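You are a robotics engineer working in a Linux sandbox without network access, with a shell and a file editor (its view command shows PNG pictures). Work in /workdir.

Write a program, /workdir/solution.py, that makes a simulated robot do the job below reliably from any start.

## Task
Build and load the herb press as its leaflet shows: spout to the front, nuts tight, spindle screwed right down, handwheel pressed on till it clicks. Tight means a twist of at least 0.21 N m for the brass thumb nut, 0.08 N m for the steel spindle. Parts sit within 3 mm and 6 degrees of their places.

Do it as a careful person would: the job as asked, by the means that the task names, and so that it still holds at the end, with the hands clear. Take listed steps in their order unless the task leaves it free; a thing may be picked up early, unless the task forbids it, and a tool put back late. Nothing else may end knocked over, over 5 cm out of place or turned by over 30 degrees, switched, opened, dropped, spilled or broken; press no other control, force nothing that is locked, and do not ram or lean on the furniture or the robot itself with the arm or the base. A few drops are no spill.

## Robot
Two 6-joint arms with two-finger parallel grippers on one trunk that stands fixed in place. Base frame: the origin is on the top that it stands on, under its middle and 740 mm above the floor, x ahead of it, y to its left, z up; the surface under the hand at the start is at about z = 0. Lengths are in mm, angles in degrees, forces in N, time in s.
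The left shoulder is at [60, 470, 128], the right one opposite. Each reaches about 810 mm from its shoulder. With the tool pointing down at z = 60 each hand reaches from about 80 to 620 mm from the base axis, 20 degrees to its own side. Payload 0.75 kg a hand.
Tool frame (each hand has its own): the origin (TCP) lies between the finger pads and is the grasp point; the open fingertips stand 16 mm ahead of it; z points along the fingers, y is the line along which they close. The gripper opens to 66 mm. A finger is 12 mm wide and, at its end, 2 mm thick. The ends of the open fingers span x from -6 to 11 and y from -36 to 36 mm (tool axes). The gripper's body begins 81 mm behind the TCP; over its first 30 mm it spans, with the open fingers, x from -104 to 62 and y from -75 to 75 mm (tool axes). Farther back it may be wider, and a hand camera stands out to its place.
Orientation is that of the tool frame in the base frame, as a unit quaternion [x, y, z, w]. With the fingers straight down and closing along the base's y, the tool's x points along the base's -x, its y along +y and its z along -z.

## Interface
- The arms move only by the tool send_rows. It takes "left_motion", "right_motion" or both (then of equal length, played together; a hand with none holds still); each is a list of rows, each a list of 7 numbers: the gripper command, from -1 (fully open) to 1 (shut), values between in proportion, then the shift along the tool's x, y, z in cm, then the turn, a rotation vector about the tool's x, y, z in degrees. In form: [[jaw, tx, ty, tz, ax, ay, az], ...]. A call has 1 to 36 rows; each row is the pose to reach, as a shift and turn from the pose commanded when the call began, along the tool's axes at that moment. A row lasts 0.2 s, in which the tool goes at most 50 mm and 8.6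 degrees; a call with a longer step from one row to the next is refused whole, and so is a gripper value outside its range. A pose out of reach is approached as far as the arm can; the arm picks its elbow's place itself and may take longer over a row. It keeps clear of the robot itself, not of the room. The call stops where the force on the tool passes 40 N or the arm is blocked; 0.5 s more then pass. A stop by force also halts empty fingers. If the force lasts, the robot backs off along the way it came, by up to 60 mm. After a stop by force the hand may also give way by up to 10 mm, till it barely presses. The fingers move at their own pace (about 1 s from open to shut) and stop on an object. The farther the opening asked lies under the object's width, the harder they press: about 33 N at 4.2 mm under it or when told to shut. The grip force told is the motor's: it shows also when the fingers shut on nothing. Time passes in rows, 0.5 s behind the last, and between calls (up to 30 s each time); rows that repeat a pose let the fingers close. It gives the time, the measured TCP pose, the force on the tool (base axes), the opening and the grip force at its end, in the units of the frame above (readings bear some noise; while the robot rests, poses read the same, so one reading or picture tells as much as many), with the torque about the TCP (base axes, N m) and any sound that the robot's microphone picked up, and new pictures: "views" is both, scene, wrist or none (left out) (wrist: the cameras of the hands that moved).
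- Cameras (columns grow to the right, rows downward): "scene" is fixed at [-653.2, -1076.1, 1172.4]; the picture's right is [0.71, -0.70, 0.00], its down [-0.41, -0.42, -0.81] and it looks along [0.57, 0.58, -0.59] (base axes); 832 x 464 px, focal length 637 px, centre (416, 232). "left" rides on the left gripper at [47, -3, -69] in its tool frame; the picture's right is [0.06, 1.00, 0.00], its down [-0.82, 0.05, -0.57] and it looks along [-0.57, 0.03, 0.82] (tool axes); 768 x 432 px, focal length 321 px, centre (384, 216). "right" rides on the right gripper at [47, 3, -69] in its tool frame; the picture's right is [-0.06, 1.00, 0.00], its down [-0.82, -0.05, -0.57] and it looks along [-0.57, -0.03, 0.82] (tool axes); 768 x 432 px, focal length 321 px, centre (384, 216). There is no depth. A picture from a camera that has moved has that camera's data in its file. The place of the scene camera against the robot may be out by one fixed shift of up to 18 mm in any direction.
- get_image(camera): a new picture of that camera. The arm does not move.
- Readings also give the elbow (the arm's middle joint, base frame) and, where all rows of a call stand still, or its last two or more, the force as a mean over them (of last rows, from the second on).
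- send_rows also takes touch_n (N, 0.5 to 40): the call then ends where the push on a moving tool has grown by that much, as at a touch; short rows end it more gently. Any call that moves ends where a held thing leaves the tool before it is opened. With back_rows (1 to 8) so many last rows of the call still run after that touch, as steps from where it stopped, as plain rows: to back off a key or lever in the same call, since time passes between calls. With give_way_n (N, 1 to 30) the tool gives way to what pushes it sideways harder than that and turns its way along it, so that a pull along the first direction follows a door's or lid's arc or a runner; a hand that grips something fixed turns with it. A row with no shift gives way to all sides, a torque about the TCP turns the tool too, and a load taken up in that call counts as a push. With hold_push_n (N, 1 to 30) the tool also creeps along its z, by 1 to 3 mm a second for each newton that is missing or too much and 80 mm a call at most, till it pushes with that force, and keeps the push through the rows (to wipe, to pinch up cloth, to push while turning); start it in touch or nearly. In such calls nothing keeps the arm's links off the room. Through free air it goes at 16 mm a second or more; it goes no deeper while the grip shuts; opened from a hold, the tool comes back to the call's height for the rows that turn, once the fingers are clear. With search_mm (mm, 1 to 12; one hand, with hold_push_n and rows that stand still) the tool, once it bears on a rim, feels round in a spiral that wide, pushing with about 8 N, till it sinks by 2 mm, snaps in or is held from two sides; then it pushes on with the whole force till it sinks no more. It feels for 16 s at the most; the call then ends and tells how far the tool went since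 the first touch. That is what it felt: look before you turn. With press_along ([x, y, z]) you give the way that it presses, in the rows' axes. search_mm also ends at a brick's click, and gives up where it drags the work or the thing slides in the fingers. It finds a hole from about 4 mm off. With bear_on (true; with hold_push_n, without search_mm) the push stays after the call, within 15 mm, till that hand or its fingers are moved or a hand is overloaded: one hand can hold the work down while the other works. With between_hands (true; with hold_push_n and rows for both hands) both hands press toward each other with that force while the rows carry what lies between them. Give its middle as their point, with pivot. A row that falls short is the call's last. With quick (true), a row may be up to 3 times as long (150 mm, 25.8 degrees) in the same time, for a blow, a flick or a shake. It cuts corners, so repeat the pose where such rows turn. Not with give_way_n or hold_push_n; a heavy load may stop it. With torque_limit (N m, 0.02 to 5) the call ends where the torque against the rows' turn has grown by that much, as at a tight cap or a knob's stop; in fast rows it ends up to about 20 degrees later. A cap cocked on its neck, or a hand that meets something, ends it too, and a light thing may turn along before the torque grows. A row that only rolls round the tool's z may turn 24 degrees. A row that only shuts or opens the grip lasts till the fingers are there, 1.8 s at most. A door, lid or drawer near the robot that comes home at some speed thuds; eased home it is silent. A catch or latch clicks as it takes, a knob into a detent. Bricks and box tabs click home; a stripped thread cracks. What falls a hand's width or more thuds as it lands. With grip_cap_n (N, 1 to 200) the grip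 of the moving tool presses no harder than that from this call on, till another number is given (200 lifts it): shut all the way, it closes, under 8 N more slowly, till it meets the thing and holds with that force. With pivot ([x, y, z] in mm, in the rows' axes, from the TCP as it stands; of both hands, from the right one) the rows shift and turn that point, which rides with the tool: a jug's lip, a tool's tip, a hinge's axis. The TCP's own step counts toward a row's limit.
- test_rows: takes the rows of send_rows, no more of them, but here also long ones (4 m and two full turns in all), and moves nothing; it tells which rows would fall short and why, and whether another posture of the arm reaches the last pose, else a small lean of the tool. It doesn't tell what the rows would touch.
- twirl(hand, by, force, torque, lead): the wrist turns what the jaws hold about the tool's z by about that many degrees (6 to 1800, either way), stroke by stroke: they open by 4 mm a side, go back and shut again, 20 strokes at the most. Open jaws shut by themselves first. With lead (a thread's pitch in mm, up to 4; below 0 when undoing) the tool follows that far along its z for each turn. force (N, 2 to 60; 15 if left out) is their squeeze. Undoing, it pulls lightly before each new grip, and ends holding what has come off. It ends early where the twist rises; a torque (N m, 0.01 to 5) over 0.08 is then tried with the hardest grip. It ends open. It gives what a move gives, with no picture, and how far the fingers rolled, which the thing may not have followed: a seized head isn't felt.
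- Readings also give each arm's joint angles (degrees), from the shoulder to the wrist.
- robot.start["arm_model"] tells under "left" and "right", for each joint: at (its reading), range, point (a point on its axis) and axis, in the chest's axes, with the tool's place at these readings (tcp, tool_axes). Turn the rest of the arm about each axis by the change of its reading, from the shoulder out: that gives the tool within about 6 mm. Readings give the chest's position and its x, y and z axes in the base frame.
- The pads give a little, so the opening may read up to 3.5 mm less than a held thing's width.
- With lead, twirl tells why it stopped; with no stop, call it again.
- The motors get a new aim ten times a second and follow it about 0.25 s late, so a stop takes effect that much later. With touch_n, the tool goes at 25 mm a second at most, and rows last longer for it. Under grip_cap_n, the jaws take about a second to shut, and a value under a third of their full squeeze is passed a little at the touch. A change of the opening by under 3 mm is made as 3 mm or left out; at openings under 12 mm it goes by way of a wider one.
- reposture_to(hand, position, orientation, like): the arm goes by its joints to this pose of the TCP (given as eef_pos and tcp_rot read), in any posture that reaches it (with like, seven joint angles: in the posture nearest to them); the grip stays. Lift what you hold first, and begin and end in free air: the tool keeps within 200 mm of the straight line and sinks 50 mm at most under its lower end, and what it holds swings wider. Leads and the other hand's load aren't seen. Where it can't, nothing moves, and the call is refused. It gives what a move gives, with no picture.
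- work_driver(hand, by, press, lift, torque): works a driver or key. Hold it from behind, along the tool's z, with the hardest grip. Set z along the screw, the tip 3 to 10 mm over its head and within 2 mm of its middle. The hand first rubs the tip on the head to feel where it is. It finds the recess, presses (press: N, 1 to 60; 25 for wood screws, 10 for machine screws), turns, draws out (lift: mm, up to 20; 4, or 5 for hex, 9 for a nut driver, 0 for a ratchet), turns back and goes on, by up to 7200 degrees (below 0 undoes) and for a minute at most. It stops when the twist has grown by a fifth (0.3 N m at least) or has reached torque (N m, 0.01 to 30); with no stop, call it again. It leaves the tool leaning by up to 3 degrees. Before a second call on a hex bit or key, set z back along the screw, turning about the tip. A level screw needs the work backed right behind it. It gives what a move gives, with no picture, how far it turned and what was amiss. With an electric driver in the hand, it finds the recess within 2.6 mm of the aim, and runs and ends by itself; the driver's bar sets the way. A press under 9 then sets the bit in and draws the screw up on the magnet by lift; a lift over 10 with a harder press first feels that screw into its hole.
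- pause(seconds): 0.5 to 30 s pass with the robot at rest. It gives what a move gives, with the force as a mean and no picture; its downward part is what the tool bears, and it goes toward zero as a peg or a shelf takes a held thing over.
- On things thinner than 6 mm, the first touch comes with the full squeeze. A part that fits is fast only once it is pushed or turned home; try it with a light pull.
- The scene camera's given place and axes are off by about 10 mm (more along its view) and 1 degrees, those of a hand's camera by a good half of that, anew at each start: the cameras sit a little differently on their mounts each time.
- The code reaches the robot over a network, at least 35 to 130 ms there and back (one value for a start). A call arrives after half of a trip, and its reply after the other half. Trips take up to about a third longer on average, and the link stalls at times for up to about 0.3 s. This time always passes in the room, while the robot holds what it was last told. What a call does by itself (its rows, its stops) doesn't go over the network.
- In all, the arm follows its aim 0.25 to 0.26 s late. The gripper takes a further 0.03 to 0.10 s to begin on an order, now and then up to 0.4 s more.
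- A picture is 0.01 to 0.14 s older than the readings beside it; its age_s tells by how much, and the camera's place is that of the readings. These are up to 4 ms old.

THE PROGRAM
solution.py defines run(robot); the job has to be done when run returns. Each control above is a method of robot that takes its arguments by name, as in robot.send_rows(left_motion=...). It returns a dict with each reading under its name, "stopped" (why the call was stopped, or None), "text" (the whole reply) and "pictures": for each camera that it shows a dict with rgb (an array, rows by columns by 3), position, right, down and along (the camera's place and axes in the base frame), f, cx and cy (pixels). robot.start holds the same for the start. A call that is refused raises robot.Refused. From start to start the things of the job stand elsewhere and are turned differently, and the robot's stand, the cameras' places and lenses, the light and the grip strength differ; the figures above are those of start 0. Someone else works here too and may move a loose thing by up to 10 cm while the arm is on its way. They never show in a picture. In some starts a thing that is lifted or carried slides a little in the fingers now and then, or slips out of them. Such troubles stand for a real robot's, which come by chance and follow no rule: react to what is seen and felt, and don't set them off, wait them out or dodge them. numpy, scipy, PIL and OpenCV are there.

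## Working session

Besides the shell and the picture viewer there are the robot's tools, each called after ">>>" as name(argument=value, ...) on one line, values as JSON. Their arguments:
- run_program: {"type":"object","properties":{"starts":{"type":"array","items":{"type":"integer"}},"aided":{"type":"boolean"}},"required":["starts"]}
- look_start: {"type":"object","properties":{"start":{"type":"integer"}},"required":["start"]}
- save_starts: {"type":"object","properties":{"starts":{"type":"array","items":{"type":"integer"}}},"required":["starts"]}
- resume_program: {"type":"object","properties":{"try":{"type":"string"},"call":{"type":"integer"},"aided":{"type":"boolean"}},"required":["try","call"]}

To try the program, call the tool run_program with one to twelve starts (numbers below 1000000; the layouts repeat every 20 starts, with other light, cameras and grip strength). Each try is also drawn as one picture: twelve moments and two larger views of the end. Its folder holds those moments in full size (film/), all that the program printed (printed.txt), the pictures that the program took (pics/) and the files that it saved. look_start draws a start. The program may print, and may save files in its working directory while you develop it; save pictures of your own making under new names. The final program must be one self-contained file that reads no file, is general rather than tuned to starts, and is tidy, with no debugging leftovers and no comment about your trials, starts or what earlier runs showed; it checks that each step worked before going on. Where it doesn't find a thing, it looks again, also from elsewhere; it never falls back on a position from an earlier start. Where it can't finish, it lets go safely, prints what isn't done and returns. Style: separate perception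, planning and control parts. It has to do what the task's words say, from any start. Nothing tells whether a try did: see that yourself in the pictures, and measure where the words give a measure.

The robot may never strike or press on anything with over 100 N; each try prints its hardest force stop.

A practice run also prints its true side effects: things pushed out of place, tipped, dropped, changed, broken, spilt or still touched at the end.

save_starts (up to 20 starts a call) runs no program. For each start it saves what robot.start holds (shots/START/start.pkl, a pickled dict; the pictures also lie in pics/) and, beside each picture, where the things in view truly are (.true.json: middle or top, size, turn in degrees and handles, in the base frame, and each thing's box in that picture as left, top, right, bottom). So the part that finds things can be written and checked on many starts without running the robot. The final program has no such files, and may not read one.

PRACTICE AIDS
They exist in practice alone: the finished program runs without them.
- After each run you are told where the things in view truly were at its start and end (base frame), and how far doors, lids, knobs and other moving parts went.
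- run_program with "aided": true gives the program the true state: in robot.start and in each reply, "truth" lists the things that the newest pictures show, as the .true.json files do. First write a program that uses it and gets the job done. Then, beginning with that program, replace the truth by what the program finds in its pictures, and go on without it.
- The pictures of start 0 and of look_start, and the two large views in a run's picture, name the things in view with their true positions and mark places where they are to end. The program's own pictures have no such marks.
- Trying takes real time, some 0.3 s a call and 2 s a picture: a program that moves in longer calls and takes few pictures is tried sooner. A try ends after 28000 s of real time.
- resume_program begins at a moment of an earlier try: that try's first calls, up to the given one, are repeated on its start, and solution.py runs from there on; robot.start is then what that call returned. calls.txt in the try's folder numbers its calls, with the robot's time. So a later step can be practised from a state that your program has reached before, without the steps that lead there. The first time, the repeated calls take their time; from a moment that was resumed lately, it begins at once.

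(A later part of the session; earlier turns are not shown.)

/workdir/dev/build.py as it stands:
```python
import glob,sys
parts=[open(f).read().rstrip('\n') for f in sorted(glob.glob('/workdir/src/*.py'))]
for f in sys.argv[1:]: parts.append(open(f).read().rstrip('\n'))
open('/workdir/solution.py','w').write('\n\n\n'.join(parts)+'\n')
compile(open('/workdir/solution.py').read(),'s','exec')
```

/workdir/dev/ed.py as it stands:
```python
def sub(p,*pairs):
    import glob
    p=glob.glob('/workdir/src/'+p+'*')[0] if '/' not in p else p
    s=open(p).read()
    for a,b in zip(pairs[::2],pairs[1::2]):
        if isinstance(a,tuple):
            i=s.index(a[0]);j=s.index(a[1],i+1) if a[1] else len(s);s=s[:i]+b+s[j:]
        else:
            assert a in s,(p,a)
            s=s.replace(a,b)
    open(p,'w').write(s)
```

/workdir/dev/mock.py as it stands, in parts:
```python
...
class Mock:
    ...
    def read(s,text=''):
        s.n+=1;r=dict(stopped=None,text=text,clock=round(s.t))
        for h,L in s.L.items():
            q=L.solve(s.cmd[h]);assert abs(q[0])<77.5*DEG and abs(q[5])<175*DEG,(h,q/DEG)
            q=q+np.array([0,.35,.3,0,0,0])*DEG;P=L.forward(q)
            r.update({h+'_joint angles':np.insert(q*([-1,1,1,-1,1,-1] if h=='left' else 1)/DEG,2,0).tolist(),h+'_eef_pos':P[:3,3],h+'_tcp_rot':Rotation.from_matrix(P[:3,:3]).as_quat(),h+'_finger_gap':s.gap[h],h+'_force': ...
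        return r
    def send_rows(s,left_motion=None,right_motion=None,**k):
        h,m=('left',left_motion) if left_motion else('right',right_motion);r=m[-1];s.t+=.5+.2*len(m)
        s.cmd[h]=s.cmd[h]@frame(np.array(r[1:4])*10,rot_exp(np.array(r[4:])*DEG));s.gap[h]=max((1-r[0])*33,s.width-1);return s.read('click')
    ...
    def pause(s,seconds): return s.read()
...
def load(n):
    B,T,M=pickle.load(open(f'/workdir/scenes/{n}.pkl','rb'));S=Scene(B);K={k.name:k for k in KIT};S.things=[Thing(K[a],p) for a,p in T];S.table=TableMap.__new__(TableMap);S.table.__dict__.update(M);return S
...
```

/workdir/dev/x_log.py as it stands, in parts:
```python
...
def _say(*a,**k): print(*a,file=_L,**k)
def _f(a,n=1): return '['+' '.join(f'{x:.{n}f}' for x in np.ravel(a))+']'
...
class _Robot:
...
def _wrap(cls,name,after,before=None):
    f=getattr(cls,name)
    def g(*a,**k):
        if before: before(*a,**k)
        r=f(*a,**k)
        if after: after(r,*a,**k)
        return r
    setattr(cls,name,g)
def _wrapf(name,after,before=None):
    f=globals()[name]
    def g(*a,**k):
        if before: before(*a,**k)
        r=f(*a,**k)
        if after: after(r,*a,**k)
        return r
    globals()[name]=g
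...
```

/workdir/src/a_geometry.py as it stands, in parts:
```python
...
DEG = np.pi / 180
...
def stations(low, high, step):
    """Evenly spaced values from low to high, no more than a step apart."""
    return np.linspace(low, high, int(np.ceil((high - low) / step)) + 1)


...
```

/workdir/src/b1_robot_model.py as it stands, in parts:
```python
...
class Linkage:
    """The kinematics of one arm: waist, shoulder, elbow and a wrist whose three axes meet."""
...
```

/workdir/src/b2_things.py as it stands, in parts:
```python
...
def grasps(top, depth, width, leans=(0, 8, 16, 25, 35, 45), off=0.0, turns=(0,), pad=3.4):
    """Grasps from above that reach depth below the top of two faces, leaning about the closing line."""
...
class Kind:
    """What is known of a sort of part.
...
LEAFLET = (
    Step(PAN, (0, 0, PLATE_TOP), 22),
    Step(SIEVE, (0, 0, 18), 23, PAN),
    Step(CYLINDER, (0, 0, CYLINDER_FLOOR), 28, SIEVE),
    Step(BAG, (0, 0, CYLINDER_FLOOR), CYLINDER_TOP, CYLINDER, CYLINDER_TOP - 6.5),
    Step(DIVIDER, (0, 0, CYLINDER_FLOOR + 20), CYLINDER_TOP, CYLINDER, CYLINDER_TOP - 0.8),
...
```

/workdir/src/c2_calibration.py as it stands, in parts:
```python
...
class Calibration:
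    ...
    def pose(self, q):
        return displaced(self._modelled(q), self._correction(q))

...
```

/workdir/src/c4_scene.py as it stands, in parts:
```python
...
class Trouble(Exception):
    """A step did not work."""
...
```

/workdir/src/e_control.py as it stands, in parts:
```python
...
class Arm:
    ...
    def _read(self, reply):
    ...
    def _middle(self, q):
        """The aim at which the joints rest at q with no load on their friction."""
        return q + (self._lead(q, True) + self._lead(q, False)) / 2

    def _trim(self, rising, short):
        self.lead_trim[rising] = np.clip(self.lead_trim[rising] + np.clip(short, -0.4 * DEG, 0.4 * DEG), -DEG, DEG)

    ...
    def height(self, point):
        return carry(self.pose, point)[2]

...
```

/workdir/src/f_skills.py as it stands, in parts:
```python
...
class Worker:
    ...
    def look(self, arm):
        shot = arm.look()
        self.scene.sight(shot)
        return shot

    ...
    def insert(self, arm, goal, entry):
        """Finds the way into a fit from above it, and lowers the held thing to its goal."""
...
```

```bash
cd /workdir
python3 - <<'E'
import sys;sys.path.insert(0,'dev')
from ed import sub
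sub('b2_','grasps(18, 14, 28, (0, 8, 16, 25)))','grasps(18, 14, 28, (0, 8, 16, 25), turns=(90,)))')
sub('e_',"""    def _trim(self, rising, short):
        self.lead_trim[rising] = np.clip(self.lead_trim[rising] + np.clip(short, -0.4 * DEG, 0.4 * DEG), -DEG, DEG)
""","""    def _trim(self, rising, short):
        \"\"\"Learns from joints that fell short; in an outstretched arm, elbow and wrist scatter too much to tell.\"\"\"
        trust = min(2 * np.sin((self.q[2] - Linkage.CRANK) / 2), 1) ** 2
        short = np.clip(short, -0.4 * DEG, 0.4 * DEG) * [1, 1, trust, 1, trust, 1]
        self.lead_trim[rising] = np.clip(self.lead_trim[rising] + short, -DEG, DEG)
""",
"""        start = self.height(point)
        if start > z + within:
            drops = stations(0, max(start - z - 1.5, 0.3), 2.5)[1:]
""","""        start = self.height(point)
        if start > z + within:
            raised = np.clip(300 * (self.aim - self._middle(self.q))[2] - 1.5, 0, 6)
            drops = stations(0, max(start - z - 1.5 - raised, 0.3), 2.5)[1:]
""")
E
cat > dev/x_state.py <<'E'
import io,types
_G=globals()
def _named():
    d={('g',k):v for k,v in _G.items() if isinstance(v,(type,Kind,Shape)) and getattr(v,'__module__',None)==Kind.__module__}
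    for k,v in list(_G.items()):
        if isinstance(v,Kind):
            d['s',k]=v.shape
            for i,g in enumerate(v.grasps): d['gr',k,i]=g
    for i,s in enumerate(LEAFLET): d['st',i]=s
    return d
def _save(name,obj):
    ids={id(v):k for k,v in _named().items()}
    class P(pickle.Pickler):
        def persistent_id(s,o):
            if isinstance(o,_Robot): return 'robot'
            if isinstance(o,np.ndarray) and o.dtype==np.uint8 and o.size>300000: return 'none'
            return ids.get(id(o))
    P(open(name,'wb')).dump((obj,_S['b']))
def _load(name,robot):
    d=_named();d['robot']=robot;d['none']=None
    class U(pickle.Unpickler):
        def persistent_load(s,k): return d[k]
    obj,_S['b']=U(open(name,'rb')).load();_S.setdefault('clock',0);_S['al']=np.zeros(3)
    return obj
_wrapf('fit_part',None,lambda w,st:_save(f'state{_N[0]}.pkl',w))
_wrap(Worker,'screw',None,lambda w,arm,*a:(_save(f'state{_N[0]}.pkl',w),_say(f'#{_N[0]} SCREW')))
E
cat > dev/x_t.py <<'E'
def _stop(*a,**k): raise Trouble('stop')
_wrap(Worker,'screw',None,lambda w,arm,*a:(_save(f'state{_N[0]}.pkl',w),_stop()))
E
python3 dev/build.py dev/x_log.py && OMP_NUM_THREADS=1 timeout 400 python3 dev/mock.py -l 2 1 6 15 | tail -5; python3 dev/build.py dev/x_log.py dev/x_state.py dev/x_t.py; cat dev/mock.py
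```

```text
2 pan:r0 siev:l0 cyli:l8 bag:r16 divi:l0 bag:r16 ram:r16 pill:l0 pill:l25 cros:l8 nut:l-3 nut:l3@215,-5 nut:r3 spin:l0 hand:l0 calls 413 pics 106 t 464 cpu 7
1 pan:r0 siev:l0 cyli:l-25 bag:r0 divi:l0 bag:r0 ram:r16 pill:l0 pill:l35 cros:r8 nut:l-3 nut:l8@200,-35 nut:r3 spin:l8 spin:r4 hand:l16 calls 432 pics 108 t 502 cpu 7
6 pan:r0 siev:l0 cyli:r-16 bag:r16 divi:l0 bag:r16 ram:l8 pill:l0 pill:l25 cros:l-25 nut:l0 nut:l8@215,-5 nut:r3 spin:l0 hand:l0 calls 415 pics 106 t 470 cpu 7
15 pan:r0 siev:l8 cyli:r0 bag:r0 divi:l16 bag:r0 ram:r0 pill:l16 pill:l45 cros:r-16 nut:l0 nut:l8@215,-5 nut:r3 spin:l25 spin:r0 hand:l25 calls 430 pics 108 t 489 cpu 7
# logic-only test: python3 dev/mock.py [-l] layouts...
import sys,os,glob,pickle,time,traceback
G={'__name__':'sol'};sys.modules['sol']=type(sys)('sol');G=sys.modules['sol'].__dict__
for f in sorted(glob.glob('/workdir/src/*.py')): exec(compile(open(f).read(),f,'exec'),G)
globals().update({k:v for k,v in G.items() if not k.startswith('__')})
class Mock:
    class Refused(Exception): pass
    def __init__(s):
        s.L={h:Linkage((60,470*g,128)) for h,g in(('left',1),('right',-1))};s.n=0;s.pics=0;s.t=0
        s.cmd={h:frame((300,110*g,275),FINGERS_DOWN) for h,g in(('left',1),('right',-1))};s.gap=dict(left=66.,right=66.);s.width=0
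        s.start={**s.read(),'chest position':[0,0,128],'arm_model':{h:dict(point=[0,[60,470*g,0]]) for h,g in(('left',1),('right',-1))}}
    def read(s,text=''):
        s.n+=1;r=dict(stopped=None,text=text,clock=round(s.t))
        for h,L in s.L.items():
            q=L.solve(s.cmd[h]);assert abs(q[0])<77.5*DEG and abs(q[5])<175*DEG,(h,q/DEG)
            q=q+np.array([0,.35,.3,0,0,0])*DEG;P=L.forward(q)
            r.update({h+'_joint angles':np.insert(q*([-1,1,1,-1,1,-1] if h=='left' else 1)/DEG,2,0).tolist(),h+'_eef_pos':P[:3,3],h+'_tcp_rot':Rotation.from_matrix(P[:3,:3]).as_quat(),h+'_finger_gap':s.gap[h],h+'_force':[0,0,0]})
        return r
    def send_rows(s,left_motion=None,right_motion=None,**k):
        h,m=('left',left_motion) if left_motion else('right',right_motion);r=m[-1];s.t+=.5+.2*len(m)
        s.cmd[h]=s.cmd[h]@frame(np.array(r[1:4])*10,rot_exp(np.array(r[4:])*DEG));s.gap[h]=max((1-r[0])*33,s.width-1);return s.read('click')
    def reposture_to(s,hand,position,orientation,like=None): s.cmd[hand]=frame(position,Rotation.from_quat(orientation).as_matrix());return s.read()
    def get_image(s,camera): s.pics+=1;return {**s.read(),'pictures':{camera:dict(rgb=np.zeros((432,768,3),'u1'),f=321,cx=384,cy=216)}}
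    def twirl(s,hand,**k): s.gap[hand]=s.width+8;return s.read(MOCK_TWIRL)
    def pause(s,seconds): return s.read()
MOCK_TWIRL='tight torque'
def load(n):
    B,T,M=pickle.load(open(f'/workdir/scenes/{n}.pkl','rb'));S=Scene(B);K={k.name:k for k in KIT};S.things=[Thing(K[a],p) for a,p in T];S.table=TableMap.__new__(TableMap);S.table.__dict__.update(M);return S
G['first_scene']=lambda sweeps:load(N);Scene.sight=lambda s,shot:False;Scene.locate=lambda s,shot,th,*a,**k:th.pose.copy()
Hold._fits=lambda s,shot:[Fit(np.eye(4),None,.6,1,100)]*2
Arm._lead=lambda s,q,rising:-np.array([0,.35,.3,0,0,0])*DEG+np.where(rising,s.lead_trim[True],s.lead_trim[False])
_pick=Worker.pick
def pick(s,th,m,*a,**k):
    R.width=m.grasp.width;out.append(f'{th.kind.name.split()[-1][:4]}:{m.arm.side[0]}{m.grasp.lean/DEG:.0f}'+('' if m.final else f'@{m.goal[0,3]:.0f},{m.goal[1,3]:.0f}'));return _pick(s,th,m,*a,**k)
Worker.pick=pick
if os.path.exists('/workdir/dev/mock_extra.py'): exec(open('/workdir/dev/mock_extra.py').read())
if '-l' in sys.argv: os.chdir('/tmp');exec(compile(open('/workdir/dev/x_log.py').read(),'x_log','exec'),G)
for N in [a for a in sys.argv[1:] if a[0]!='-']:
    R=Mock();out=[];t0=time.time()
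    try: G['run'](R)
    except Exception: print(traceback.format_exc()[-900:])
    print(N,' '.join(out),'calls',R.n,'pics',R.pics,'t',round(R.t),'cpu',round(time.time()-t0),flush=True)
```

>>> run_program(starts=[1,6], aided=true)

```text
start 1: the program ran to its end; ended at 638 s after 436 calls; force stops 0; side effects: press nut is still touched; picture: runs/022_start1/film.png
truly, at the start (base frame, mm): drip pan middle [245.0, -232.0, 10.0], turned -160.0 degrees; brass sieve middle [306.0, 306.0, 27.0], turned -81.0 degrees; perforated cylinder middle [106.0, 23.0, 30.0], turned -101.0 degrees; herb bag middle [397.0, -267.0, 10.0], turned 109.0 degrees; white divider middle [318.0, 227.0, 25.0], turned -81.0 degrees; herb bag middle [368.0, -176.0, 10.0], turned -155.0 degrees; steel ram middle [468.0, -10.0, 15.0], turned 61.0 degrees; black pillar middle [441.0, 326.0, 59.0], turned -81.0 degrees; black pillar middle [450.0, 270.0, 59.0], turned -81.0 degrees; blue crossbeam middle [182.0, -58.0, 9.0], turned -10.0 degrees; brass thumb nut middle [370.0, 331.0, 18.0], turned 69.0 degrees; brass thumb nut middle [384.0, 274.0, 18.0], turned -81.0 degrees; steel spindle middle [400.0, 222.0, 47.0], turned -81.0 degrees; red handwheel middle [183.0, 135.0, 9.0], turned -26.0 degrees; green sprayer middle [280.0, -455.0, 46.0], turned -59.0 degrees; wooden parts board middle [374.0, 270.0, 20.0], turned -81.0 degrees
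truly, at the end (base frame, mm): drip pan middle [339.0, 0.0, 24.0], turned -91.0 degrees; brass sieve middle [349.0, 0.0, 23.0], turned 174.0 degrees; perforated cylinder middle [349.0, 0.0, 53.0], turned 95.0 degrees; steel ram middle [349.0, 1.0, 83.0], turned 62.0 degrees; black pillar middle [350.0, -72.0, 63.0], turned -96.0 degrees; black pillar middle [350.0, 72.0, 63.0], turned -112.0 degrees; blue crossbeam middle [349.0, 1.0, 121.0], turned -90.0 degrees; brass thumb nut middle [350.0, 72.0, 147.0], turned 9.0 degrees; brass thumb nut middle [384.0, 274.0, 18.0], turned -81.0 degrees; steel spindle middle [400.0, 222.0, 47.0], turned -81.0 degrees; red handwheel middle [183.0, 135.0, 9.0], turned -26.0 degrees; green sprayer middle [280.0, -455.0, 46.0], turned -59.0 degrees; green sprayer middle [230.0, -455.0, 46.0], turned 34.0 degrees; green sprayer middle [280.0, -505.0, 46.0], turned -28.0 degrees; green sprayer middle [230.0, -505.0, 46.0], turned 65.0 degrees; green sprayer middle [280.0, -555.0, 46.0], turned 3.0 degrees
Not done: stop.

start 6: the program ran to its end; ended at 618 s after 413 calls; force stops 0; side effects: press nut is still touched; picture: runs/022_start6/film.png
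truly, at the start (base frame, mm): drip pan middle [251.0, -208.0, 10.0], turned -121.0 degrees; brass sieve middle [334.0, 355.0, 27.0], turned -93.0 degrees; perforated cylinder middle [330.0, -324.0, 30.0], turned -93.0 degrees; herb bag middle [378.0, -180.0, 10.0], turned -112.0 degrees; white divider middle [330.0, 275.0, 25.0], turned -93.0 degrees; herb bag middle [541.0, -202.0, 10.0], turned -27.0 degrees; steel ram middle [241.0, -75.0, 15.0], turned 10.0 degrees; black pillar middle [471.0, 347.0, 59.0], turned -93.0 degrees; black pillar middle [468.0, 290.0, 59.0], turned -93.0 degrees; blue crossbeam middle [99.0, 134.0, 9.0], turned -118.0 degrees; brass thumb nut middle [407.0, 357.0, 18.0], turned -93.0 degrees; brass thumb nut middle [404.0, 308.0, 18.0], turned -93.0 degrees; steel spindle middle [409.0, 253.0, 47.0], turned -93.0 degrees; red handwheel middle [216.0, 166.0, 9.0], turned 114.0 degrees; wooden parts board middle [394.0, 306.0, 20.0], turned -93.0 degrees; press leaflet middle [640.0, 111.0, 133.0], turned -90.0 degrees
truly, at the end (base frame, mm): drip pan middle [339.0, 50.0, 24.0], turned -92.0 degrees; brass sieve middle [349.0, 49.0, 23.0], turned 162.0 degrees; perforated cylinder middle [349.0, 50.0, 53.0], turned 59.0 degrees; steel ram middle [349.0, 51.0, 83.0], turned 100.0 degrees; black pillar middle [351.0, -22.0, 63.0], turned -138.0 degrees; black pillar middle [350.0, 123.0, 63.0], turned -108.0 degrees; blue crossbeam middle [349.0, 50.0, 121.0], turned -90.0 degrees; brass thumb nut middle [350.0, 122.0, 145.0], turned -93.0 degrees; brass thumb nut middle [404.0, 308.0, 18.0], turned -93.0 degrees; steel spindle middle [409.0, 253.0, 47.0], turned -93.0 degrees; red handwheel middle [216.0, 166.0, 9.0], turned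 114.0 degrees; green sprayer middle [280.0, -455.0, 46.0], turned -28.0 degrees; green sprayer middle [230.0, -455.0, 46.0], turned 65.0 degrees; green sprayer middle [280.0, -405.0, 46.0], turned -59.0 degrees; green sprayer middle [230.0, -405.0, 46.0], turned 34.0 degrees; green sprayer middle [280.0, -505.0, 46.0], turned 3.0 degrees
Not done: stop.
```

```bash
cd /workdir; ls runs/022_start1 runs/022_start6 | tr '\n' ' '; for s in 1 6; do awk '/==== .* crossbeam/{p=1} p' runs/022_start$s/trace.txt | grep -vE "locate|align True" | cut -c1-190; done; tail -2 runs/022_start1/calls.txt
```

```text
runs/022_start1: aims.pkl calls.txt film film.png log.pkl pics printed.txt scene.pkl solution.py state104.pkl state135.pkl state158.pkl state188.pkl state221.pkl state247.pkl state281.pkl state378.pkl state406.pkl state41.pkl state436.pkl state75.pkl trace.txt  runs/022_start6: aims.pkl calls.txt film film.png log.pkl pics printed.txt scene.pkl solution.py state101.pkl state155.pkl state197.pkl state226.pkl state256.pkl state286.pkl state318.pkl state351.pkl state383.pkl state41.pkl state413.pkl state72.pkl trace.txt ==== #378 t=None crossbeam
#378 t=None PICK crossbeam right 8 True [-168.1 -58.1 0.0][0.0 0.0 79.6]
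  #389 dip to 8.3 short -0.0 xy [-0.2 0.9] F [-0.5, -0.5, 0.6]
  #390 gripped gap 27.7 [0.4 0.0 -0.1 -0.0 0.1 -0.0]
  #392 pic80 0.00/0      hold True 0.72/181 0.72/181 [0.3 0.0 -0.0 0.1 0.0 0.1] [-167.8 -56.2 24.9][-0.0 0.3 79.6]  err[-0.8 0.9 -1.1] true[-167 -57 35] tilt 0 yaw -10.0
  #394 pic81 0.76/35 [0.2 -0.0 0.0]     hold True 0.70/181 0.70/181 [0.4 0.0 0.1 0.1 -0.1 0.1] [-0.2 -1.7 196.0][-1.1 -2.0 -0.2]  err[-0.4 -0.0 -1.0] true[0 -2 206] tilt 2 yaw -90.0
  #396 pic82 0.76/75 [-0.1 0.0 -0.1]     slid? False 0.67/181 0.54/179  err[-0.6 -0.0 -0.8] true[1 -1 150] tilt 0 yaw -90.0
  #401 dip to 136.5 short -0.9 xy [-0.5 0.5] F [0.5, 0.4, -0.6]
  #402 dip to 115.6 short -2.8 xy [-0.7 0.7] F [4.2, 6.0, -0.4]
  #403 dip to 112.0 short -0.7 xy [-0.7 0.8] F [-0.5, -0.6, 1.5]
==== #406 t=None thumb nut
#406 t=None PICK thumb nut left -3 True [20.0 331.2 10.0][0.0 0.0 0.0]
  #421 dip to 18.9 short 0.3 xy [0.7 -0.7] F [-0.4, -0.2, 1.3]
  #422 gripped gap 26.6 [0.8 0.0 0.3 0.0 0.2 0.0]
  #424 pic86 0.00/0      hold True 0.44/160 0.46/160 [0.3 0.0 0.7 0.1 1.8 0.0] [20.0 330.5 38.3][1.6 0.2 -0.3]  err[0.3 -0.5 0.8] true[20 331 45] tilt 0
  #426 pic87 0.66/290 [0.0 0.1 -0.1]     hold True 0.38/159 0.40/158 [0.9 -0.1 1.4 0.2 4.3 0.0] [-1.6 71.9 195.9][1.6 -2.3 -60.3]  err[-0.4 -0.4 -0.6] true[-1 72 204] tilt 1
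  #428 pic88 0.63/222 [0.0 -0.1 -0.0]     slid? False 0.41/159 0.42/160  err[-0.7 -0.4 -1.3] true[1 74 153] tilt 4
  #433 dip to 141.5 short -1.7 xy [-0.8 -0.5] F [-2.4, 2.5, -1.2]
  #436 dip to 138.5 short -0.5 xy [-0.3 -0.1] F [-1.0, 1.9, 0.9]
end 436 637.7 685 48
==== #351 t=None crossbeam
#351 t=None PICK crossbeam left -25 True [-250.5 83.5 0.0][0.0 0.0 151.8]
  #365 dip to 7.3 short -0.6 xy [-0.9 -0.1] F [0.0, 0.2, 0.7]
  #366 gripped gap 27.8 [-0.2 0.0 -0.8 -0.0 -0.2 0.0]
  #368 pic77 0.00/0      hold True 0.71/139 0.71/139 [0.4 -0.0 -0.7 -0.0 0.2 -0.2] [-251.9 84.1 25.8][0.3 -0.2 -28.5]  err[0.1 0.1 -0.2] true[-252 84 35] tilt 0 yaw -119.0
  #370 pic78 0.75/55 [0.1 -0.0 0.1]     hold True 0.65/140 0.65/140 [0.1 0.0 -0.7 -0.0 0.2 -0.1] [0.7 4.4 195.6][-0.3 -0.6 0.2]  err[-0.4 0.3 -1.4] true[1 4 206] tilt 1 yaw -90.0
  #374 pic79 0.73/100 [0.2 0.0 -0.1]     slid? False 0.53/141 0.40/139  err[0.4 -0.2 -0.9] true[0 1 155] tilt 1 yaw -90.0
  #378 dip to 136.5 short -0.3 xy [-0.3 -0.6] F [-0.7, 0.9, -1.4]
  #379 dip to 116.2 short 0.1 xy [-0.4 0.7] F [0.3, 0.1, -0.3]
  #380 dip to 112.0 short -0.7 xy [-0.4 0.8] F [-0.7, 0.3, -1.6]
==== #383 t=None thumb nut
#383 t=None PICK thumb nut left -3 True [56.7 307.3 10.0][0.0 0.0 0.0]
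  #395 align False off [0.5 -0.9 0.0 -0.1 -0.1 -0.3] h4.1 
  #398 dip to 18.5 short 0.4 xy [0.8 -0.8] F [1.1, 0.5, 1.2]
  #399 gripped gap 26.4 [1.1 0.0 0.4 0.0 0.3 0.0]
  #401 pic83 0.00/0      hold True 0.42/147 0.41/145 [0.3 -0.1 -0.1 -0.0 -0.3 -0.0] [55.8 306.6 36.2][-0.1 0.3 -60.2]  err[-1.3 -0.4 -0.3] true[57 307 44] tilt 0
  #403 pic84 0.70/300 [0.3 0.0 -0.0]     hold True 0.38/146 0.41/147 [1.0 -0.3 0.0 0.3 3.3 0.0] [-5.5 71.9 195.3][2.2 -3.4 -60.2]  err[-0.2 -0.6 -1.2] true[-5 72 204] tilt 1
  #406 pic85 0.65/244 [0.1 -0.3 0.1]     slid? False 0.43/146 0.43/148  err[-0.2 0.3 -0.7] true[0 73 155] tilt 4
  #412 dip to 141.5 short -0.2 xy [0.1 -0.3] F [-2.7, 1.8, -1.1]
  #413 dip to 138.5 short -1.7 xy [-0.2 -0.3] F [-2.4, 2.9, 0.6]
end 413 618.3 641 47
435 636.9 s send_rows
436 637.7 s send_rows
```

```bash
cd /workdir; cat > dev/x_t.py <<'E'
def run(robot):
    R=_Robot(robot);w=_load('/workdir/runs/022_start1/state436.pkl',R);arm=w.busy;h=arm.side
    def rep(tag):
        r=arm.reply;F=np.array(r[h+'_moment']);_say(f'{tag:6s} #{_N[0]} t={r["clock"]} q6={arm.q[5]/DEG:.1f} tau={F@arm.pose[:3,2]:.2f} gap={arm.gap} grip={r[h+"_grip_force"]} pos',_f(arm.pose[:3,3]-_S['b']),_f(r[h+'_force']))
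    def roll(by,jaw,down=0,step=22,pre=0,**k):
        n=int(abs(by)/step)+1
        rows=[[jaw,0,0,0,0,0,0]]*pre+[[jaw,0,0,down/10*(i+1)/n,0,0,by*(i+1)/n] for i in range(n)]
        arm._read(R.send_rows(**{h+'_motion':rows},**k))
    def truth():
        arm.look();_say('      ',[(t['centre'],t.get('yaw'),t['tilt']) for t in _S['truth'] if 'nut' in t['name']][:1])
    op=1-2*37/66
    rep('start');truth()
    for k in range(7):
        roll(160-arm.q[5]/DEG,1,down=1.0,pre=1,grip_cap_n=12,torque_limit=0.15);rep('turn')
        roll(-160-arm.q[5]/DEG,op,pre=1);rep('back');truth()
    _say(_S['truth'][-3:])
E
python3 dev/build.py dev/x_log.py dev/x_state.py dev/x_t.py
```

```text
(no output)
```

>>> resume_program(try="022_start1", call=436, aided=true)

```text
start 1: the program ran to its end; ended at 696 s after 22 calls; force stops 0; side effects: none; picture: runs/023_start1/film.png
truly, at the start (base frame, mm): drip pan middle [245.0, -232.0, 10.0], turned -160.0 degrees; brass sieve middle [306.0, 306.0, 27.0], turned -81.0 degrees; perforated cylinder middle [106.0, 23.0, 30.0], turned -101.0 degrees; herb bag middle [397.0, -267.0, 10.0], turned 109.0 degrees; white divider middle [318.0, 227.0, 25.0], turned -81.0 degrees; herb bag middle [368.0, -176.0, 10.0], turned -155.0 degrees; steel ram middle [468.0, -10.0, 15.0], turned 61.0 degrees; black pillar middle [441.0, 326.0, 59.0], turned -81.0 degrees; black pillar middle [450.0, 270.0, 59.0], turned -81.0 degrees; blue crossbeam middle [182.0, -58.0, 9.0], turned -10.0 degrees; brass thumb nut middle [370.0, 331.0, 18.0], turned 69.0 degrees; brass thumb nut middle [384.0, 274.0, 18.0], turned -81.0 degrees; steel spindle middle [400.0, 222.0, 47.0], turned -81.0 degrees; red handwheel middle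 [183.0, 135.0, 9.0], turned -26.0 degrees; green sprayer middle [280.0, -455.0, 46.0], turned -59.0 degrees; wooden parts board middle [374.0, 270.0, 20.0], turned -81.0 degrees
truly, at the end (base frame, mm): drip pan middle [339.0, 0.0, 24.0], turned -91.0 degrees; brass sieve middle [349.0, 0.0, 23.0], turned 174.0 degrees; perforated cylinder middle [349.0, 0.0, 53.0], turned 95.0 degrees; steel ram middle [349.0, 1.0, 83.0], turned 62.0 degrees; black pillar middle [350.0, -72.0, 63.0], turned -96.0 degrees; black pillar middle [350.0, 72.0, 63.0], turned -112.0 degrees; blue crossbeam middle [349.0, 1.0, 121.0], turned -90.0 degrees; brass thumb nut middle [350.0, 72.0, 138.0], turned 111.0 degrees; brass thumb nut middle [384.0, 274.0, 18.0], turned -81.0 degrees; steel spindle middle [400.0, 222.0, 47.0], turned -81.0 degrees; red handwheel middle [183.0, 135.0, 9.0], turned -26.0 degrees; green sprayer middle [280.0, -455.0, 46.0], turned -59.0 degrees; green sprayer middle [230.0, -455.0, 46.0], turned 34.0 degrees; green sprayer middle [280.0, -505.0, 46.0], turned -28.0 degrees; green sprayer middle [230.0, -505.0, 46.0], turned 65.0 degrees; green sprayer middle [280.0, -555.0, 46.0], turned 3.0 degrees
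```

```bash
cd /workdir; cut -c1-260 runs/023_start1/trace.txt
```

```text
start  #0 t=637.7 q6=3.6 tau=-0.02 gap=26.6 grip=33.1 pos [-0.4 71.9 159.4] [-1.0 1.9 0.9]
       [([350.0, 72.0, 147.0], 9.0, 2)]
turn   #2 t=640.2 q6=159.8 tau=-0.01 gap=27.0 grip=14.1 pos [-0.5 71.9 157.7] [-1.0 2.4 7.0]
back   #3 t=644.2 q6=-159.5 tau=0.02 gap=37.0 grip=0.0 pos [0.3 71.0 156.8] [1.2 -1.0 1.1]
       [([350.0, 72.0, 144.0], -146.0, 0)]
turn   #5 t=648.7 q6=159.5 tau=-0.02 gap=27.0 grip=9.6 pos [-0.3 72.1 155.2] [-2.4 1.5 0.3]
back   #6 t=652.8 q6=-159.4 tau=0.01 gap=37.0 grip=0.2 pos [-0.3 71.7 153.8] [0.7 -0.8 0.1]
       [([350.0, 72.0, 143.0], -99.0, 0)]
turn   #8 t=657.6 q6=159.3 tau=-0.04 gap=27.0 grip=9.4 pos [-0.7 72.1 152.6] [-2.3 3.4 0.4]
back   #9 t=661.6 q6=-159.3 tau=-0.01 gap=37.1 grip=0.1 pos [-0.6 71.5 153.0] [-1.2 2.1 -1.0]
       [([350.0, 72.0, 142.0], -55.0, 0)]
turn   #11 t=666.1 q6=159.2 tau=-0.04 gap=27.0 grip=10.0 pos [-0.0 71.4 151.6] [-0.5 0.3 -0.5]
back   #12 t=670.1 q6=-159.0 tau=-0.01 gap=37.1 grip=0.0 pos [-0.3 69.9 151.6] [1.2 -0.2 0.9]
       [([350.0, 72.0, 141.0], -12.0, 0)]
turn   #14 t=675.0 q6=159.0 tau=-0.01 gap=26.9 grip=10.1 pos [0.3 71.4 150.8] [-0.7 0.0 4.6]
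back   #15 t=679.0 q6=-159.1 tau=0.00 gap=37.0 grip=0.0 pos [-0.1 71.1 151.1] [0.6 -1.2 0.2]
       [([350.0, 72.0, 140.0], 27.0, 0)]
turn   #17 t=683.6 q6=159.1 tau=-0.02 gap=27.0 grip=9.7 pos [0.2 71.4 149.8] [-1.7 1.1 -0.2]
back   #18 t=687.7 q6=-158.9 tau=0.04 gap=37.0 grip=0.0 pos [-0.1 70.6 149.5] [0.6 -1.5 0.9]
       [([350.0, 72.0, 139.0], 68.0, 0)]
turn   #20 t=692.4 q6=159.2 tau=-0.01 gap=27.0 grip=10.0 pos [-0.4 71.9 147.8] [-1.3 1.9 0.3]
back   #21 t=696.4 q6=-159.3 tau=0.00 gap=37.1 grip=0.1 pos [0.2 70.3 149.6] [1.0 -0.4 0.3]
       [([350.0, 72.0, 138.0], 111.0, 0)]
[{'name': 'green sprayer', 'centre': [230.0, -455.0, 46.0], 'size': [20.0, 20.0, 72.0], 'yaw': 34.0, 'tilt': 0, 'foot_top_z': [10.0, 82.0]}, {'name': 'green sprayer', 'centre': [280.0, -505.0, 46.0], 'size': [20.0, 20.0, 72.0], 'yaw': -28.0, 'tilt': 0, 'foot_t
```

```bash
cd /workdir; tail -1 runs/023_start1/calls.txt; python3 - <<'E'
s=open('dev/x_t.py').read()
i=s.index("    rep('start')")
s=s[:i]+"""    arm._read(R.start);rep('start')
    for k in range(3):
        roll(160-arm.q[5]/DEG,1,down=0.5,pre=1,grip_cap_n=12,torque_limit=0.12);rep('turn')
        if arm.reply['stopped']: break
        roll(-160-arm.q[5]/DEG,op,pre=1);rep('back');truth()
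    arm._read(R.pause(seconds=1));rep('pause');truth()
    roll(-20,op,pre=1);rep('open');truth()
    roll(0,1,pre=1,grip_cap_n=200);rep('hard')
    for k in range(14):
        roll(1.0,1);rep('tight')
        if abs(np.array(arm.reply[h+'_moment'])@arm.pose[:3,2])>0.42: break
    truth()
"""
open('dev/x_t.py','w').write(s)
E
python3 dev/build.py dev/x_log.py dev/x_state.py dev/x_t.py
```

```text
458 696.5 s get_image
```

>>> resume_program(try="023_start1", call=458, aided=true)

```text
start 1: the program ran to its end; ended at 715 s after 21 calls; force stops 0; side effects: press nut is still touched; picture: runs/024_start1/film.png
truly, at the start (base frame, mm): drip pan middle [245.0, -232.0, 10.0], turned -160.0 degrees; brass sieve middle [306.0, 306.0, 27.0], turned -81.0 degrees; perforated cylinder middle [106.0, 23.0, 30.0], turned -101.0 degrees; herb bag middle [397.0, -267.0, 10.0], turned 109.0 degrees; white divider middle [318.0, 227.0, 25.0], turned -81.0 degrees; herb bag middle [368.0, -176.0, 10.0], turned -155.0 degrees; steel ram middle [468.0, -10.0, 15.0], turned 61.0 degrees; black pillar middle [441.0, 326.0, 59.0], turned -81.0 degrees; black pillar middle [450.0, 270.0, 59.0], turned -81.0 degrees; blue crossbeam middle [182.0, -58.0, 9.0], turned -10.0 degrees; brass thumb nut middle [370.0, 331.0, 18.0], turned 69.0 degrees; brass thumb nut middle [384.0, 274.0, 18.0], turned -81.0 degrees; steel spindle middle [400.0, 222.0, 47.0], turned -81.0 degrees; red handwheel middle [183.0, 135.0, 9.0], turned -26.0 degrees; green sprayer middle [280.0, -455.0, 46.0], turned -59.0 degrees; wooden parts board middle [374.0, 270.0, 20.0], turned -81.0 degrees
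truly, at the end (base frame, mm): drip pan middle [339.0, 0.0, 24.0], turned -91.0 degrees; brass sieve middle [349.0, 0.0, 23.0], turned 174.0 degrees; perforated cylinder middle [349.0, 0.0, 53.0], turned 95.0 degrees; steel ram middle [349.0, 1.0, 83.0], turned 62.0 degrees; black pillar middle [350.0, -72.0, 63.0], turned -96.0 degrees; black pillar middle [350.0, 72.0, 63.0], turned -112.0 degrees; blue crossbeam middle [349.0, 1.0, 121.0], turned -90.0 degrees; brass thumb nut middle [350.0, 72.0, 137.0], turned 2.0 degrees; brass thumb nut middle [384.0, 274.0, 18.0], turned -81.0 degrees; steel spindle middle [400.0, 222.0, 47.0], turned -81.0 degrees; red handwheel middle [183.0, 135.0, 9.0], turned -26.0 degrees; green sprayer middle [280.0, -455.0, 46.0], turned -59.0 degrees; green sprayer middle [230.0, -455.0, 46.0], turned 34.0 degrees; green sprayer middle [280.0, -505.0, 46.0], turned -28.0 degrees; green sprayer middle [230.0, -505.0, 46.0], turned 65.0 degrees; green sprayer middle [280.0, -555.0, 46.0], turned 3.0 degrees
```

```bash
cd /workdir; cut -c1-330 runs/024_start1/trace.txt
```

```text
start  #0 t=696.5 q6=-159.4 tau=0.00 gap=37.1 grip=0.1 pos [0.0 70.5 149.6] [-0.5 0.2 0.1]
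   #1 send_rows {'grip_cap_n': 12, 'torque_limit': 0.12} STOP stopped in row 8 (left hand): the torque grew by the amount asked; the commanded pose is now the measured one
turn   #1 t=699.5 q6=-39.2 tau=0.06 gap=27.0 grip=9.2 pos [0.5 71.7 149.3] [0.5 -0.2 -0.3]
pause  #2 t=701.1 q6=-39.8 tau=0.06 gap=27.0 grip=9.9 pos [0.4 71.8 149.3] [-0.3 -1.0 -0.6]
       [([350.0, 72.0, 137.0], 14.0, 0)]
open   #4 t=702.4 q6=-59.3 tau=0.02 gap=37.0 grip=0.1 pos [-0.5 72.4 149.1] [-1.0 1.5 -0.9]
       [([350.0, 72.0, 137.0], 14.0, 0)]
hard   #6 t=703.8 q6=-59.7 tau=0.03 gap=26.6 grip=32.6 pos [-0.2 72.2 149.2] [1.8 -1.0 0.4]
tight  #7 t=704.8 q6=-59.5 tau=-0.06 gap=26.6 grip=32.8 pos [-0.1 72.2 149.2] [0.4 -0.9 0.0]
tight  #8 t=705.6 q6=-58.8 tau=-0.08 gap=26.6 grip=33.3 pos [-0.1 72.2 149.2] [1.3 -1.8 3.3]
tight  #9 t=706.5 q6=-57.9 tau=-0.12 gap=26.6 grip=32.7 pos [-0.2 72.1 149.2] [1.5 -1.7 -0.3]
tight  #10 t=707.5 q6=-57.0 tau=-0.08 gap=26.6 grip=32.8 pos [-0.2 72.2 149.2] [-1.0 0.9 -0.6]
tight  #11 t=708.2 q6=-55.5 tau=-0.09 gap=26.6 grip=33.1 pos [-0.1 72.2 149.2] [-0.2 -0.3 0.4]
tight  #12 t=709.0 q6=-54.7 tau=-0.08 gap=26.6 grip=32.9 pos [-0.1 72.2 149.2] [-0.5 -0.7 0.3]
tight  #13 t=709.8 q6=-53.9 tau=-0.12 gap=26.6 grip=33.0 pos [-0.1 72.2 149.2] [0.5 -0.2 0.2]
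tight  #14 t=710.6 q6=-52.7 tau=-0.10 gap=26.6 grip=32.8 pos [-0.1 72.2 149.2] [0.1 0.6 0.5]
tight  #15 t=711.3 q6=-52.0 tau=-0.08 gap=26.6 grip=32.9 pos [-0.1 72.1 149.2] [0.5 0.2 0.5]
tight  #16 t=712.1 q6=-51.0 tau=-0.14 gap=26.6 grip=33.1 pos [-0.1 72.1 149.2] [0.9 -2.3 3.3]
tight  #17 t=712.9 q6=-49.9 tau=-0.13 gap=26.6 grip=32.8 pos [-0.1 72.2 149.2] [0.2 -1.8 3.2]
tight  #18 t=713.7 q6=-48.8 tau=-0.20 gap=26.6 grip=32.8 pos [-0.0 72.1 149.2] [-0.1 -2.2 4.0]
tight  #19 t=714.5 q6=-48.2 tau=-0.19 gap=26.6 grip=32.9 pos [-0.0 72.1 149.2] [0.2 -1.6 3.2]
tight  #20 t=715.2 q6=-47.2 tau=-0.16 gap=26.6 grip=32.7 pos [-0.1 72.2 149.2] [1.1 -1.5 3.5]
       [([350.0, 72.0, 137.0], 2.0, 0)]
```

```bash
cd /workdir; python3 - <<'E'
s=open('dev/x_t.py').read()
i=s.index("    arm._read(R.start)")
s=s[:i]+"""    arm._read(R.start);rep('start');out=[]
    for k in range(40):
        roll(3.0,1);out.append(f"{arm.q[5]/DEG:.0f}:{-np.array(arm.reply[h+'_moment'])@arm.pose[:3,2]:.2f}")
        if k%8==7: _say(' '.join(out));out=[];truth()
        if 'crack' in arm.heard: break
    _say(' '.join(out));truth()
"""
open('dev/x_t.py','w').write(s)
E
python3 dev/build.py dev/x_log.py dev/x_state.py dev/x_t.py
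```

```text
(no output)
```

>>> resume_program(try="024_start1", call=479, aided=true)

```text
start 1: the program ran to its end; ended at 748 s after 46 calls; force stops 0; side effects: press nut is still touched; picture: runs/025_start1/film.png
truly, at the start (base frame, mm): drip pan middle [245.0, -232.0, 10.0], turned -160.0 degrees; brass sieve middle [306.0, 306.0, 27.0], turned -81.0 degrees; perforated cylinder middle [106.0, 23.0, 30.0], turned -101.0 degrees; herb bag middle [397.0, -267.0, 10.0], turned 109.0 degrees; white divider middle [318.0, 227.0, 25.0], turned -81.0 degrees; herb bag middle [368.0, -176.0, 10.0], turned -155.0 degrees; steel ram middle [468.0, -10.0, 15.0], turned 61.0 degrees; black pillar middle [441.0, 326.0, 59.0], turned -81.0 degrees; black pillar middle [450.0, 270.0, 59.0], turned -81.0 degrees; blue crossbeam middle [182.0, -58.0, 9.0], turned -10.0 degrees; brass thumb nut middle [370.0, 331.0, 18.0], turned 69.0 degrees; brass thumb nut middle [384.0, 274.0, 18.0], turned -81.0 degrees; steel spindle middle [400.0, 222.0, 47.0], turned -81.0 degrees; red handwheel middle [183.0, 135.0, 9.0], turned -26.0 degrees; green sprayer middle [280.0, -455.0, 46.0], turned -59.0 degrees; wooden parts board middle [374.0, 270.0, 20.0], turned -81.0 degrees
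truly, at the end (base frame, mm): drip pan middle [339.0, 0.0, 24.0], turned -91.0 degrees; brass sieve middle [349.0, 0.0, 23.0], turned 174.0 degrees; perforated cylinder middle [349.0, 0.0, 53.0], turned 95.0 degrees; steel ram middle [349.0, 1.0, 83.0], turned 62.0 degrees; black pillar middle [349.0, -72.0, 63.0], turned -96.0 degrees; black pillar middle [350.0, 72.0, 63.0], turned -112.0 degrees; blue crossbeam middle [349.0, 1.0, 121.0], turned -90.0 degrees; brass thumb nut middle [350.0, 72.0, 137.0], turned -15.0 degrees; brass thumb nut middle [384.0, 274.0, 18.0], turned -81.0 degrees; steel spindle middle [400.0, 222.0, 47.0], turned -81.0 degrees; red handwheel middle [183.0, 135.0, 9.0], turned -26.0 degrees; green sprayer middle [280.0, -455.0, 46.0], turned -59.0 degrees; green sprayer middle [230.0, -455.0, 46.0], turned 34.0 degrees; green sprayer middle [280.0, -505.0, 46.0], turned -28.0 degrees; green sprayer middle [230.0, -505.0, 46.0], turned 65.0 degrees; green sprayer middle [280.0, -555.0, 46.0], turned 3.0 degrees
```

```bash
cd /workdir; cut -c1-330 runs/025_start1/trace.txt
```

```text
start  #0 t=715.3 q6=-47.2 tau=-0.15 gap=26.6 grip=32.6 pos [-0.1 72.1 149.3] [0.1 -1.2 3.2]
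-44:0.18 -42:0.20 -39:0.29 -36:0.28 -33:0.36 -30:0.28 -27:0.25 -24:0.22
       [([350.0, 72.0, 137.0], -9.0, 0)]
-20:0.16 -17:0.16 -15:0.21 -12:0.42 -10:0.45 -7:0.44 -4:0.38 -1:0.41
       [([350.0, 72.0, 137.0], -12.0, 0)]
3:0.26 6:0.25 9:0.31 13:0.14 15:0.20 18:0.29 21:0.37 25:0.20
       [([350.0, 72.0, 137.0], -13.0, 0)]
28:0.19 31:0.14 34:0.20 36:0.26 39:0.35 41:0.32 45:0.35 48:0.32
       [([350.0, 72.0, 137.0], -14.0, 0)]
51:0.19 54:0.20 57:0.31 60:0.30 64:0.08 68:0.04 70:0.10 73:0.14
       [([350.0, 72.0, 137.0], -15.0, 0)]

       [([350.0, 72.0, 137.0], -15.0, 0)]
```

```bash
cd /workdir
cat src/c1_edges.py | sed -n 60,220p
```

```text
        gx, gy = (sample(slope, pixels) for slope in self.slopes(blur))
        nx, ny = (normals[:, i, None, None].astype(np.float32) for i in (0, 1))
        across, along = gx * nx + gy * ny, gy * nx - gx * ny
        plain = np.sqrt((across ** 2).sum(axis=2)) * 0.7
        tinted = -(across * tints[:, None, :].astype(np.float32)).sum(axis=2)
        strength = np.where(tints.any(axis=1)[:, None], tinted, plain)
        strength = np.maximum(strength - 0.35 * np.sqrt((along ** 2).sum(axis=2)) - 0.004, 0)
        return strength / (strength + 0.04)


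def sample(image, pixels):
    flat = np.clip(pixels, -1, 4000).astype(np.float32).reshape(-1, 2)
    rows = np.pad(flat, ((0, 256 - len(flat) % 256), (0, 0))).reshape(-1, 256, 2)
    values = cv2.remap(image, rows, None, cv2.INTER_LINEAR, borderMode=cv2.BORDER_REPLICATE)
    return values.reshape(-1, 3)[:len(flat)].reshape(np.shape(pixels)[:-1] + (3,))


@dataclass
class Outline:
    """The edge samples of some bodies that a view should show."""
    points: np.ndarray
    pixels: np.ndarray
    normals: np.ndarray
    tints: np.ndarray
    index: np.ndarray
    total: int

    def __len__(self):
        return len(self.points)


def outline(view, bodies, blockers=(), margin=1.0):
    """Finds the visible edge samples; those on a tinted silhouette get outward normals."""
    eye, columns, total = view.eye, [], 0
    for body in bodies:
        points, tangents, tinted = body.shape.edges(carry(inverse(body.pose), eye))
        points, tangents = carry(body.pose, points), tangents @ body.pose[:3, :3].T
        index = total + np.arange(len(points))
        total += len(points)
        pixels, depth = view.project(points)
        rays = points - eye
        lengths = np.linalg.norm(rays, axis=1)
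        sideways = np.cross(rays / lengths[:, None], tangents)
        keep = view.within(pixels) & (depth > 15) & (np.linalg.norm(sideways, axis=1) > 0.15)
        for other in bodies:
            keep &= ~other.crossed(eye, rays, 1 - 1.5 / lengths, -0.25 if other is body else 0.1)
        for other in (*view.blockers, *blockers):
            keep &= ~other.crossed(eye, rays, 1 - 1.5 / lengths, margin)
        points, pixels, rays, index, tinted = (a[keep] for a in (points, pixels, rays, index, tinted))
        sideways = unit(sideways[keep])
        sign = np.zeros(len(points))
        if body.shape.tint.any():
            alike = [other for other in bodies if other.shape.tint @ body.shape.tint > 0.99]
            for side in (-1, 1):
                covered = [other.crossed(eye, rays + 0.9 * side * sideways, np.inf) for other in alike]
                sign -= side * np.any(covered, axis=0)
        step = view.project(points + tangents[keep] * 0.1)[0] - pixels
        normals = unit(np.c_[-step[:, 1], step[:, 0]])
        outward = view.project(points + 0.1 * sideways * np.where(sign < 0, -1, 1)[:, None])[0] - pixels
        normals *= np.where((normals * outward).sum(axis=1) < 0, -1, 1)[:, None]
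        tints, shown = np.outer((sign != 0) & tinted, body.shape.tint), (sign != 0) | (not body.shape.soft)
        columns.append([a[shown] for a in (points, pixels, normals, tints, index)])
    return Outline(*(np.concatenate(column) for column in zip(*columns)), total)


def pixel_jacobian(view, points, pivot):
    """How the pixels of points move with a small twist of them about the pivot."""
    local = (points - view.eye) @ view.pose[:3, :3]
    axes = view.pose[:3, :3].T
    by_shift = axes[None, :2] - local[:, :2, None] / local[:, 2, None, None] * axes[None, 2:]
    by_shift = by_shift * (view.focal / local[:, 2, None, None])
    return np.concatenate([by_shift, np.cross((points - pivot)[:, None, :], by_shift)], axis=2)


def edge_candidates(view, edges, reach, blur):
    """Offsets along each normal at which the picture has an edge, and their strengths."""
    step = 0.5 if reach < 6 else 1.0
    offsets = np.arange(-reach - step, reach + 1.5 * step, step)
    trial = edges.pixels[:, None] + offsets[None, :, None] * edges.normals[:, None]
    profile = view.contrast(trial, edges.normals, edges.tints, blur)
    before, here, after = profile[:, :-2], profile[:, 1:-1], profile[:, 2:]
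    peak = (here > before) & (here >= after)
    fraction = 0.5 * (after - before) / np.maximum(2 * here - before - after, 1e-6)
    return offsets[1:-1] + step * np.where(peak, fraction, 0), np.where(peak, here, 0)


@dataclass
class Fit:
    """The motion that lays bodies onto a picture, and how well the picture bears it out."""
    motion: np.ndarray
    information: np.ndarray
    score: float
    seen: float
    count: int


NO_FIT = Fit(np.eye(4), np.zeros((6, 6)), 0.0, 0.0, 0)


def best_slides(view, edges, pivot, cov, count):
    """Twists that slide the whole outline to where it meets most edges, best first."""
    mean = pixel_jacobian(view, edges.points, pivot).mean(axis=0)
    play = mean @ cov @ mean.T
    reach = np.minimum(2.8 * np.sqrt(np.diag(play)), 90)
    if reach.max() < 2.5:
        return [np.zeros(6)]
    step, blur = (1.0, 0.8) if reach.max() < 12 else (2.0, 1.5) if reach.max() < 50 else (3.0, 2.2)
    xs, ys = (step * np.arange(-np.ceil(r / step), np.ceil(r / step) + 1) for r in reach)
    slides = np.stack(np.meshgrid(xs, ys), axis=-1)
    flat = slides.reshape(-1, 2)
    some = slice(None, None, len(edges) // 160 + 1)
    trial = edges.pixels[some, None] + flat[None]
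    score = view.contrast(trial, edges.normals[some], edges.tints[some], blur).mean(axis=0)
    score = score * np.exp(-0.02 * np.einsum("ni,ij,nj->n", flat, np.linalg.inv(play), flat))
    score = score.reshape(slides.shape[:2])
    peaks = np.argwhere((score == ndimage.maximum_filter(score, 5)) & (score >= 0.7 * score.max()))
    peaks = sorted(map(tuple, peaks), key=lambda p: -score[p])[:count]
    return [cov @ mean.T @ np.linalg.solve(play, slides[p]) for p in peaks]


def refine(view, bodies, pivot, cov, twist, blockers, widths, size_doubt):
    """Draws an outline onto the edges near it, looking less and less far around.

    A seventh unknown lets the outline swell, so that an error of size isn't taken for one of distance.
    """
    prior, swell = np.linalg.inv(linalg.block_diag(cov, size_doubt ** 2)), 0.0
    for width in widths:
        move = motion(twist, pivot)
        edges = outline(view, [body.moved(move) for body in bodies], blockers)
        if len(edges) < 8:
            return NO_FIT
        offsets, strengths = edge_candidates(view, edges, np.ceil(2.5 * width + 1), 0.8 if width < 3 else 1.5)
        rows = np.einsum("ni,nij->nj", edges.normals, pixel_jacobian(view, edges.points, pivot + twist[:3]))
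        rows = np.c_[rows, (rows[:, :3] * (edges.points - edges.points.mean(axis=0))).sum(axis=1)]
        change = np.r_[np.zeros(6), swell]
        for _ in range(4):
            miss = offsets - (rows @ change)[:, None]
            share = strengths ** 2 * np.exp(-0.5 * (miss / width) ** 2)
            weight = share.sum(axis=1) / (share.sum(axis=1) + 0.12)
            aim = (share * offsets).sum(axis=1) / (share.sum(axis=1) + 1e-9)
            weighted = rows.T * (weight / max(width, 1.3) ** 2)
            information = weighted @ rows
            change = np.linalg.solve(information + prior, weighted @ aim - prior @ np.r_[twist, 0])
        twist, swell = np.r_[twist[:3] + change[:3], rot_log(rot_exp(change[3:6]) @ rot_exp(twist[3:]))], change[6]
    support = (strengths * np.exp(-0.5 * (miss / (width + 0.3)) ** 2)).max(axis=1)
    score = support.mean() * np.exp(-0.004 * np.r_[twist, swell] @ prior @ np.r_[twist, swell])
    return Fit(motion(twist, pivot), information[:6, :6], float(score), len(edges) / edges.total, len(edges))


def fit_bodies(view, bodies, pivot, cov, blockers=(), width=2.5, tries=3, size_doubt=1e-5):
    """Fits bodies that move as one; cov tells how far they may shift and turn about the pivot."""
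    edges = outline(view, bodies, blockers)
    if len(edges) < 8:
        return NO_FIT
    finest = 0.8 + bodies[0].shape.ripple * view.focal / view.project(edges.points)[1].mean()
    widths = [max(w, finest) for w in (9, 6, 4, 2.5, 1.6, 1.1, 0.8) if w <= width]
    fits = [refine(view, bodies, pivot, cov, start, blockers, widths, size_doubt)
            for start in best_slides(view, edges, pivot, cov, tries)]
    return max(fits, key=lambda fit: fit.score * min(fit.count / len(edges), 1) ** 0.5, default=NO_FIT)
```

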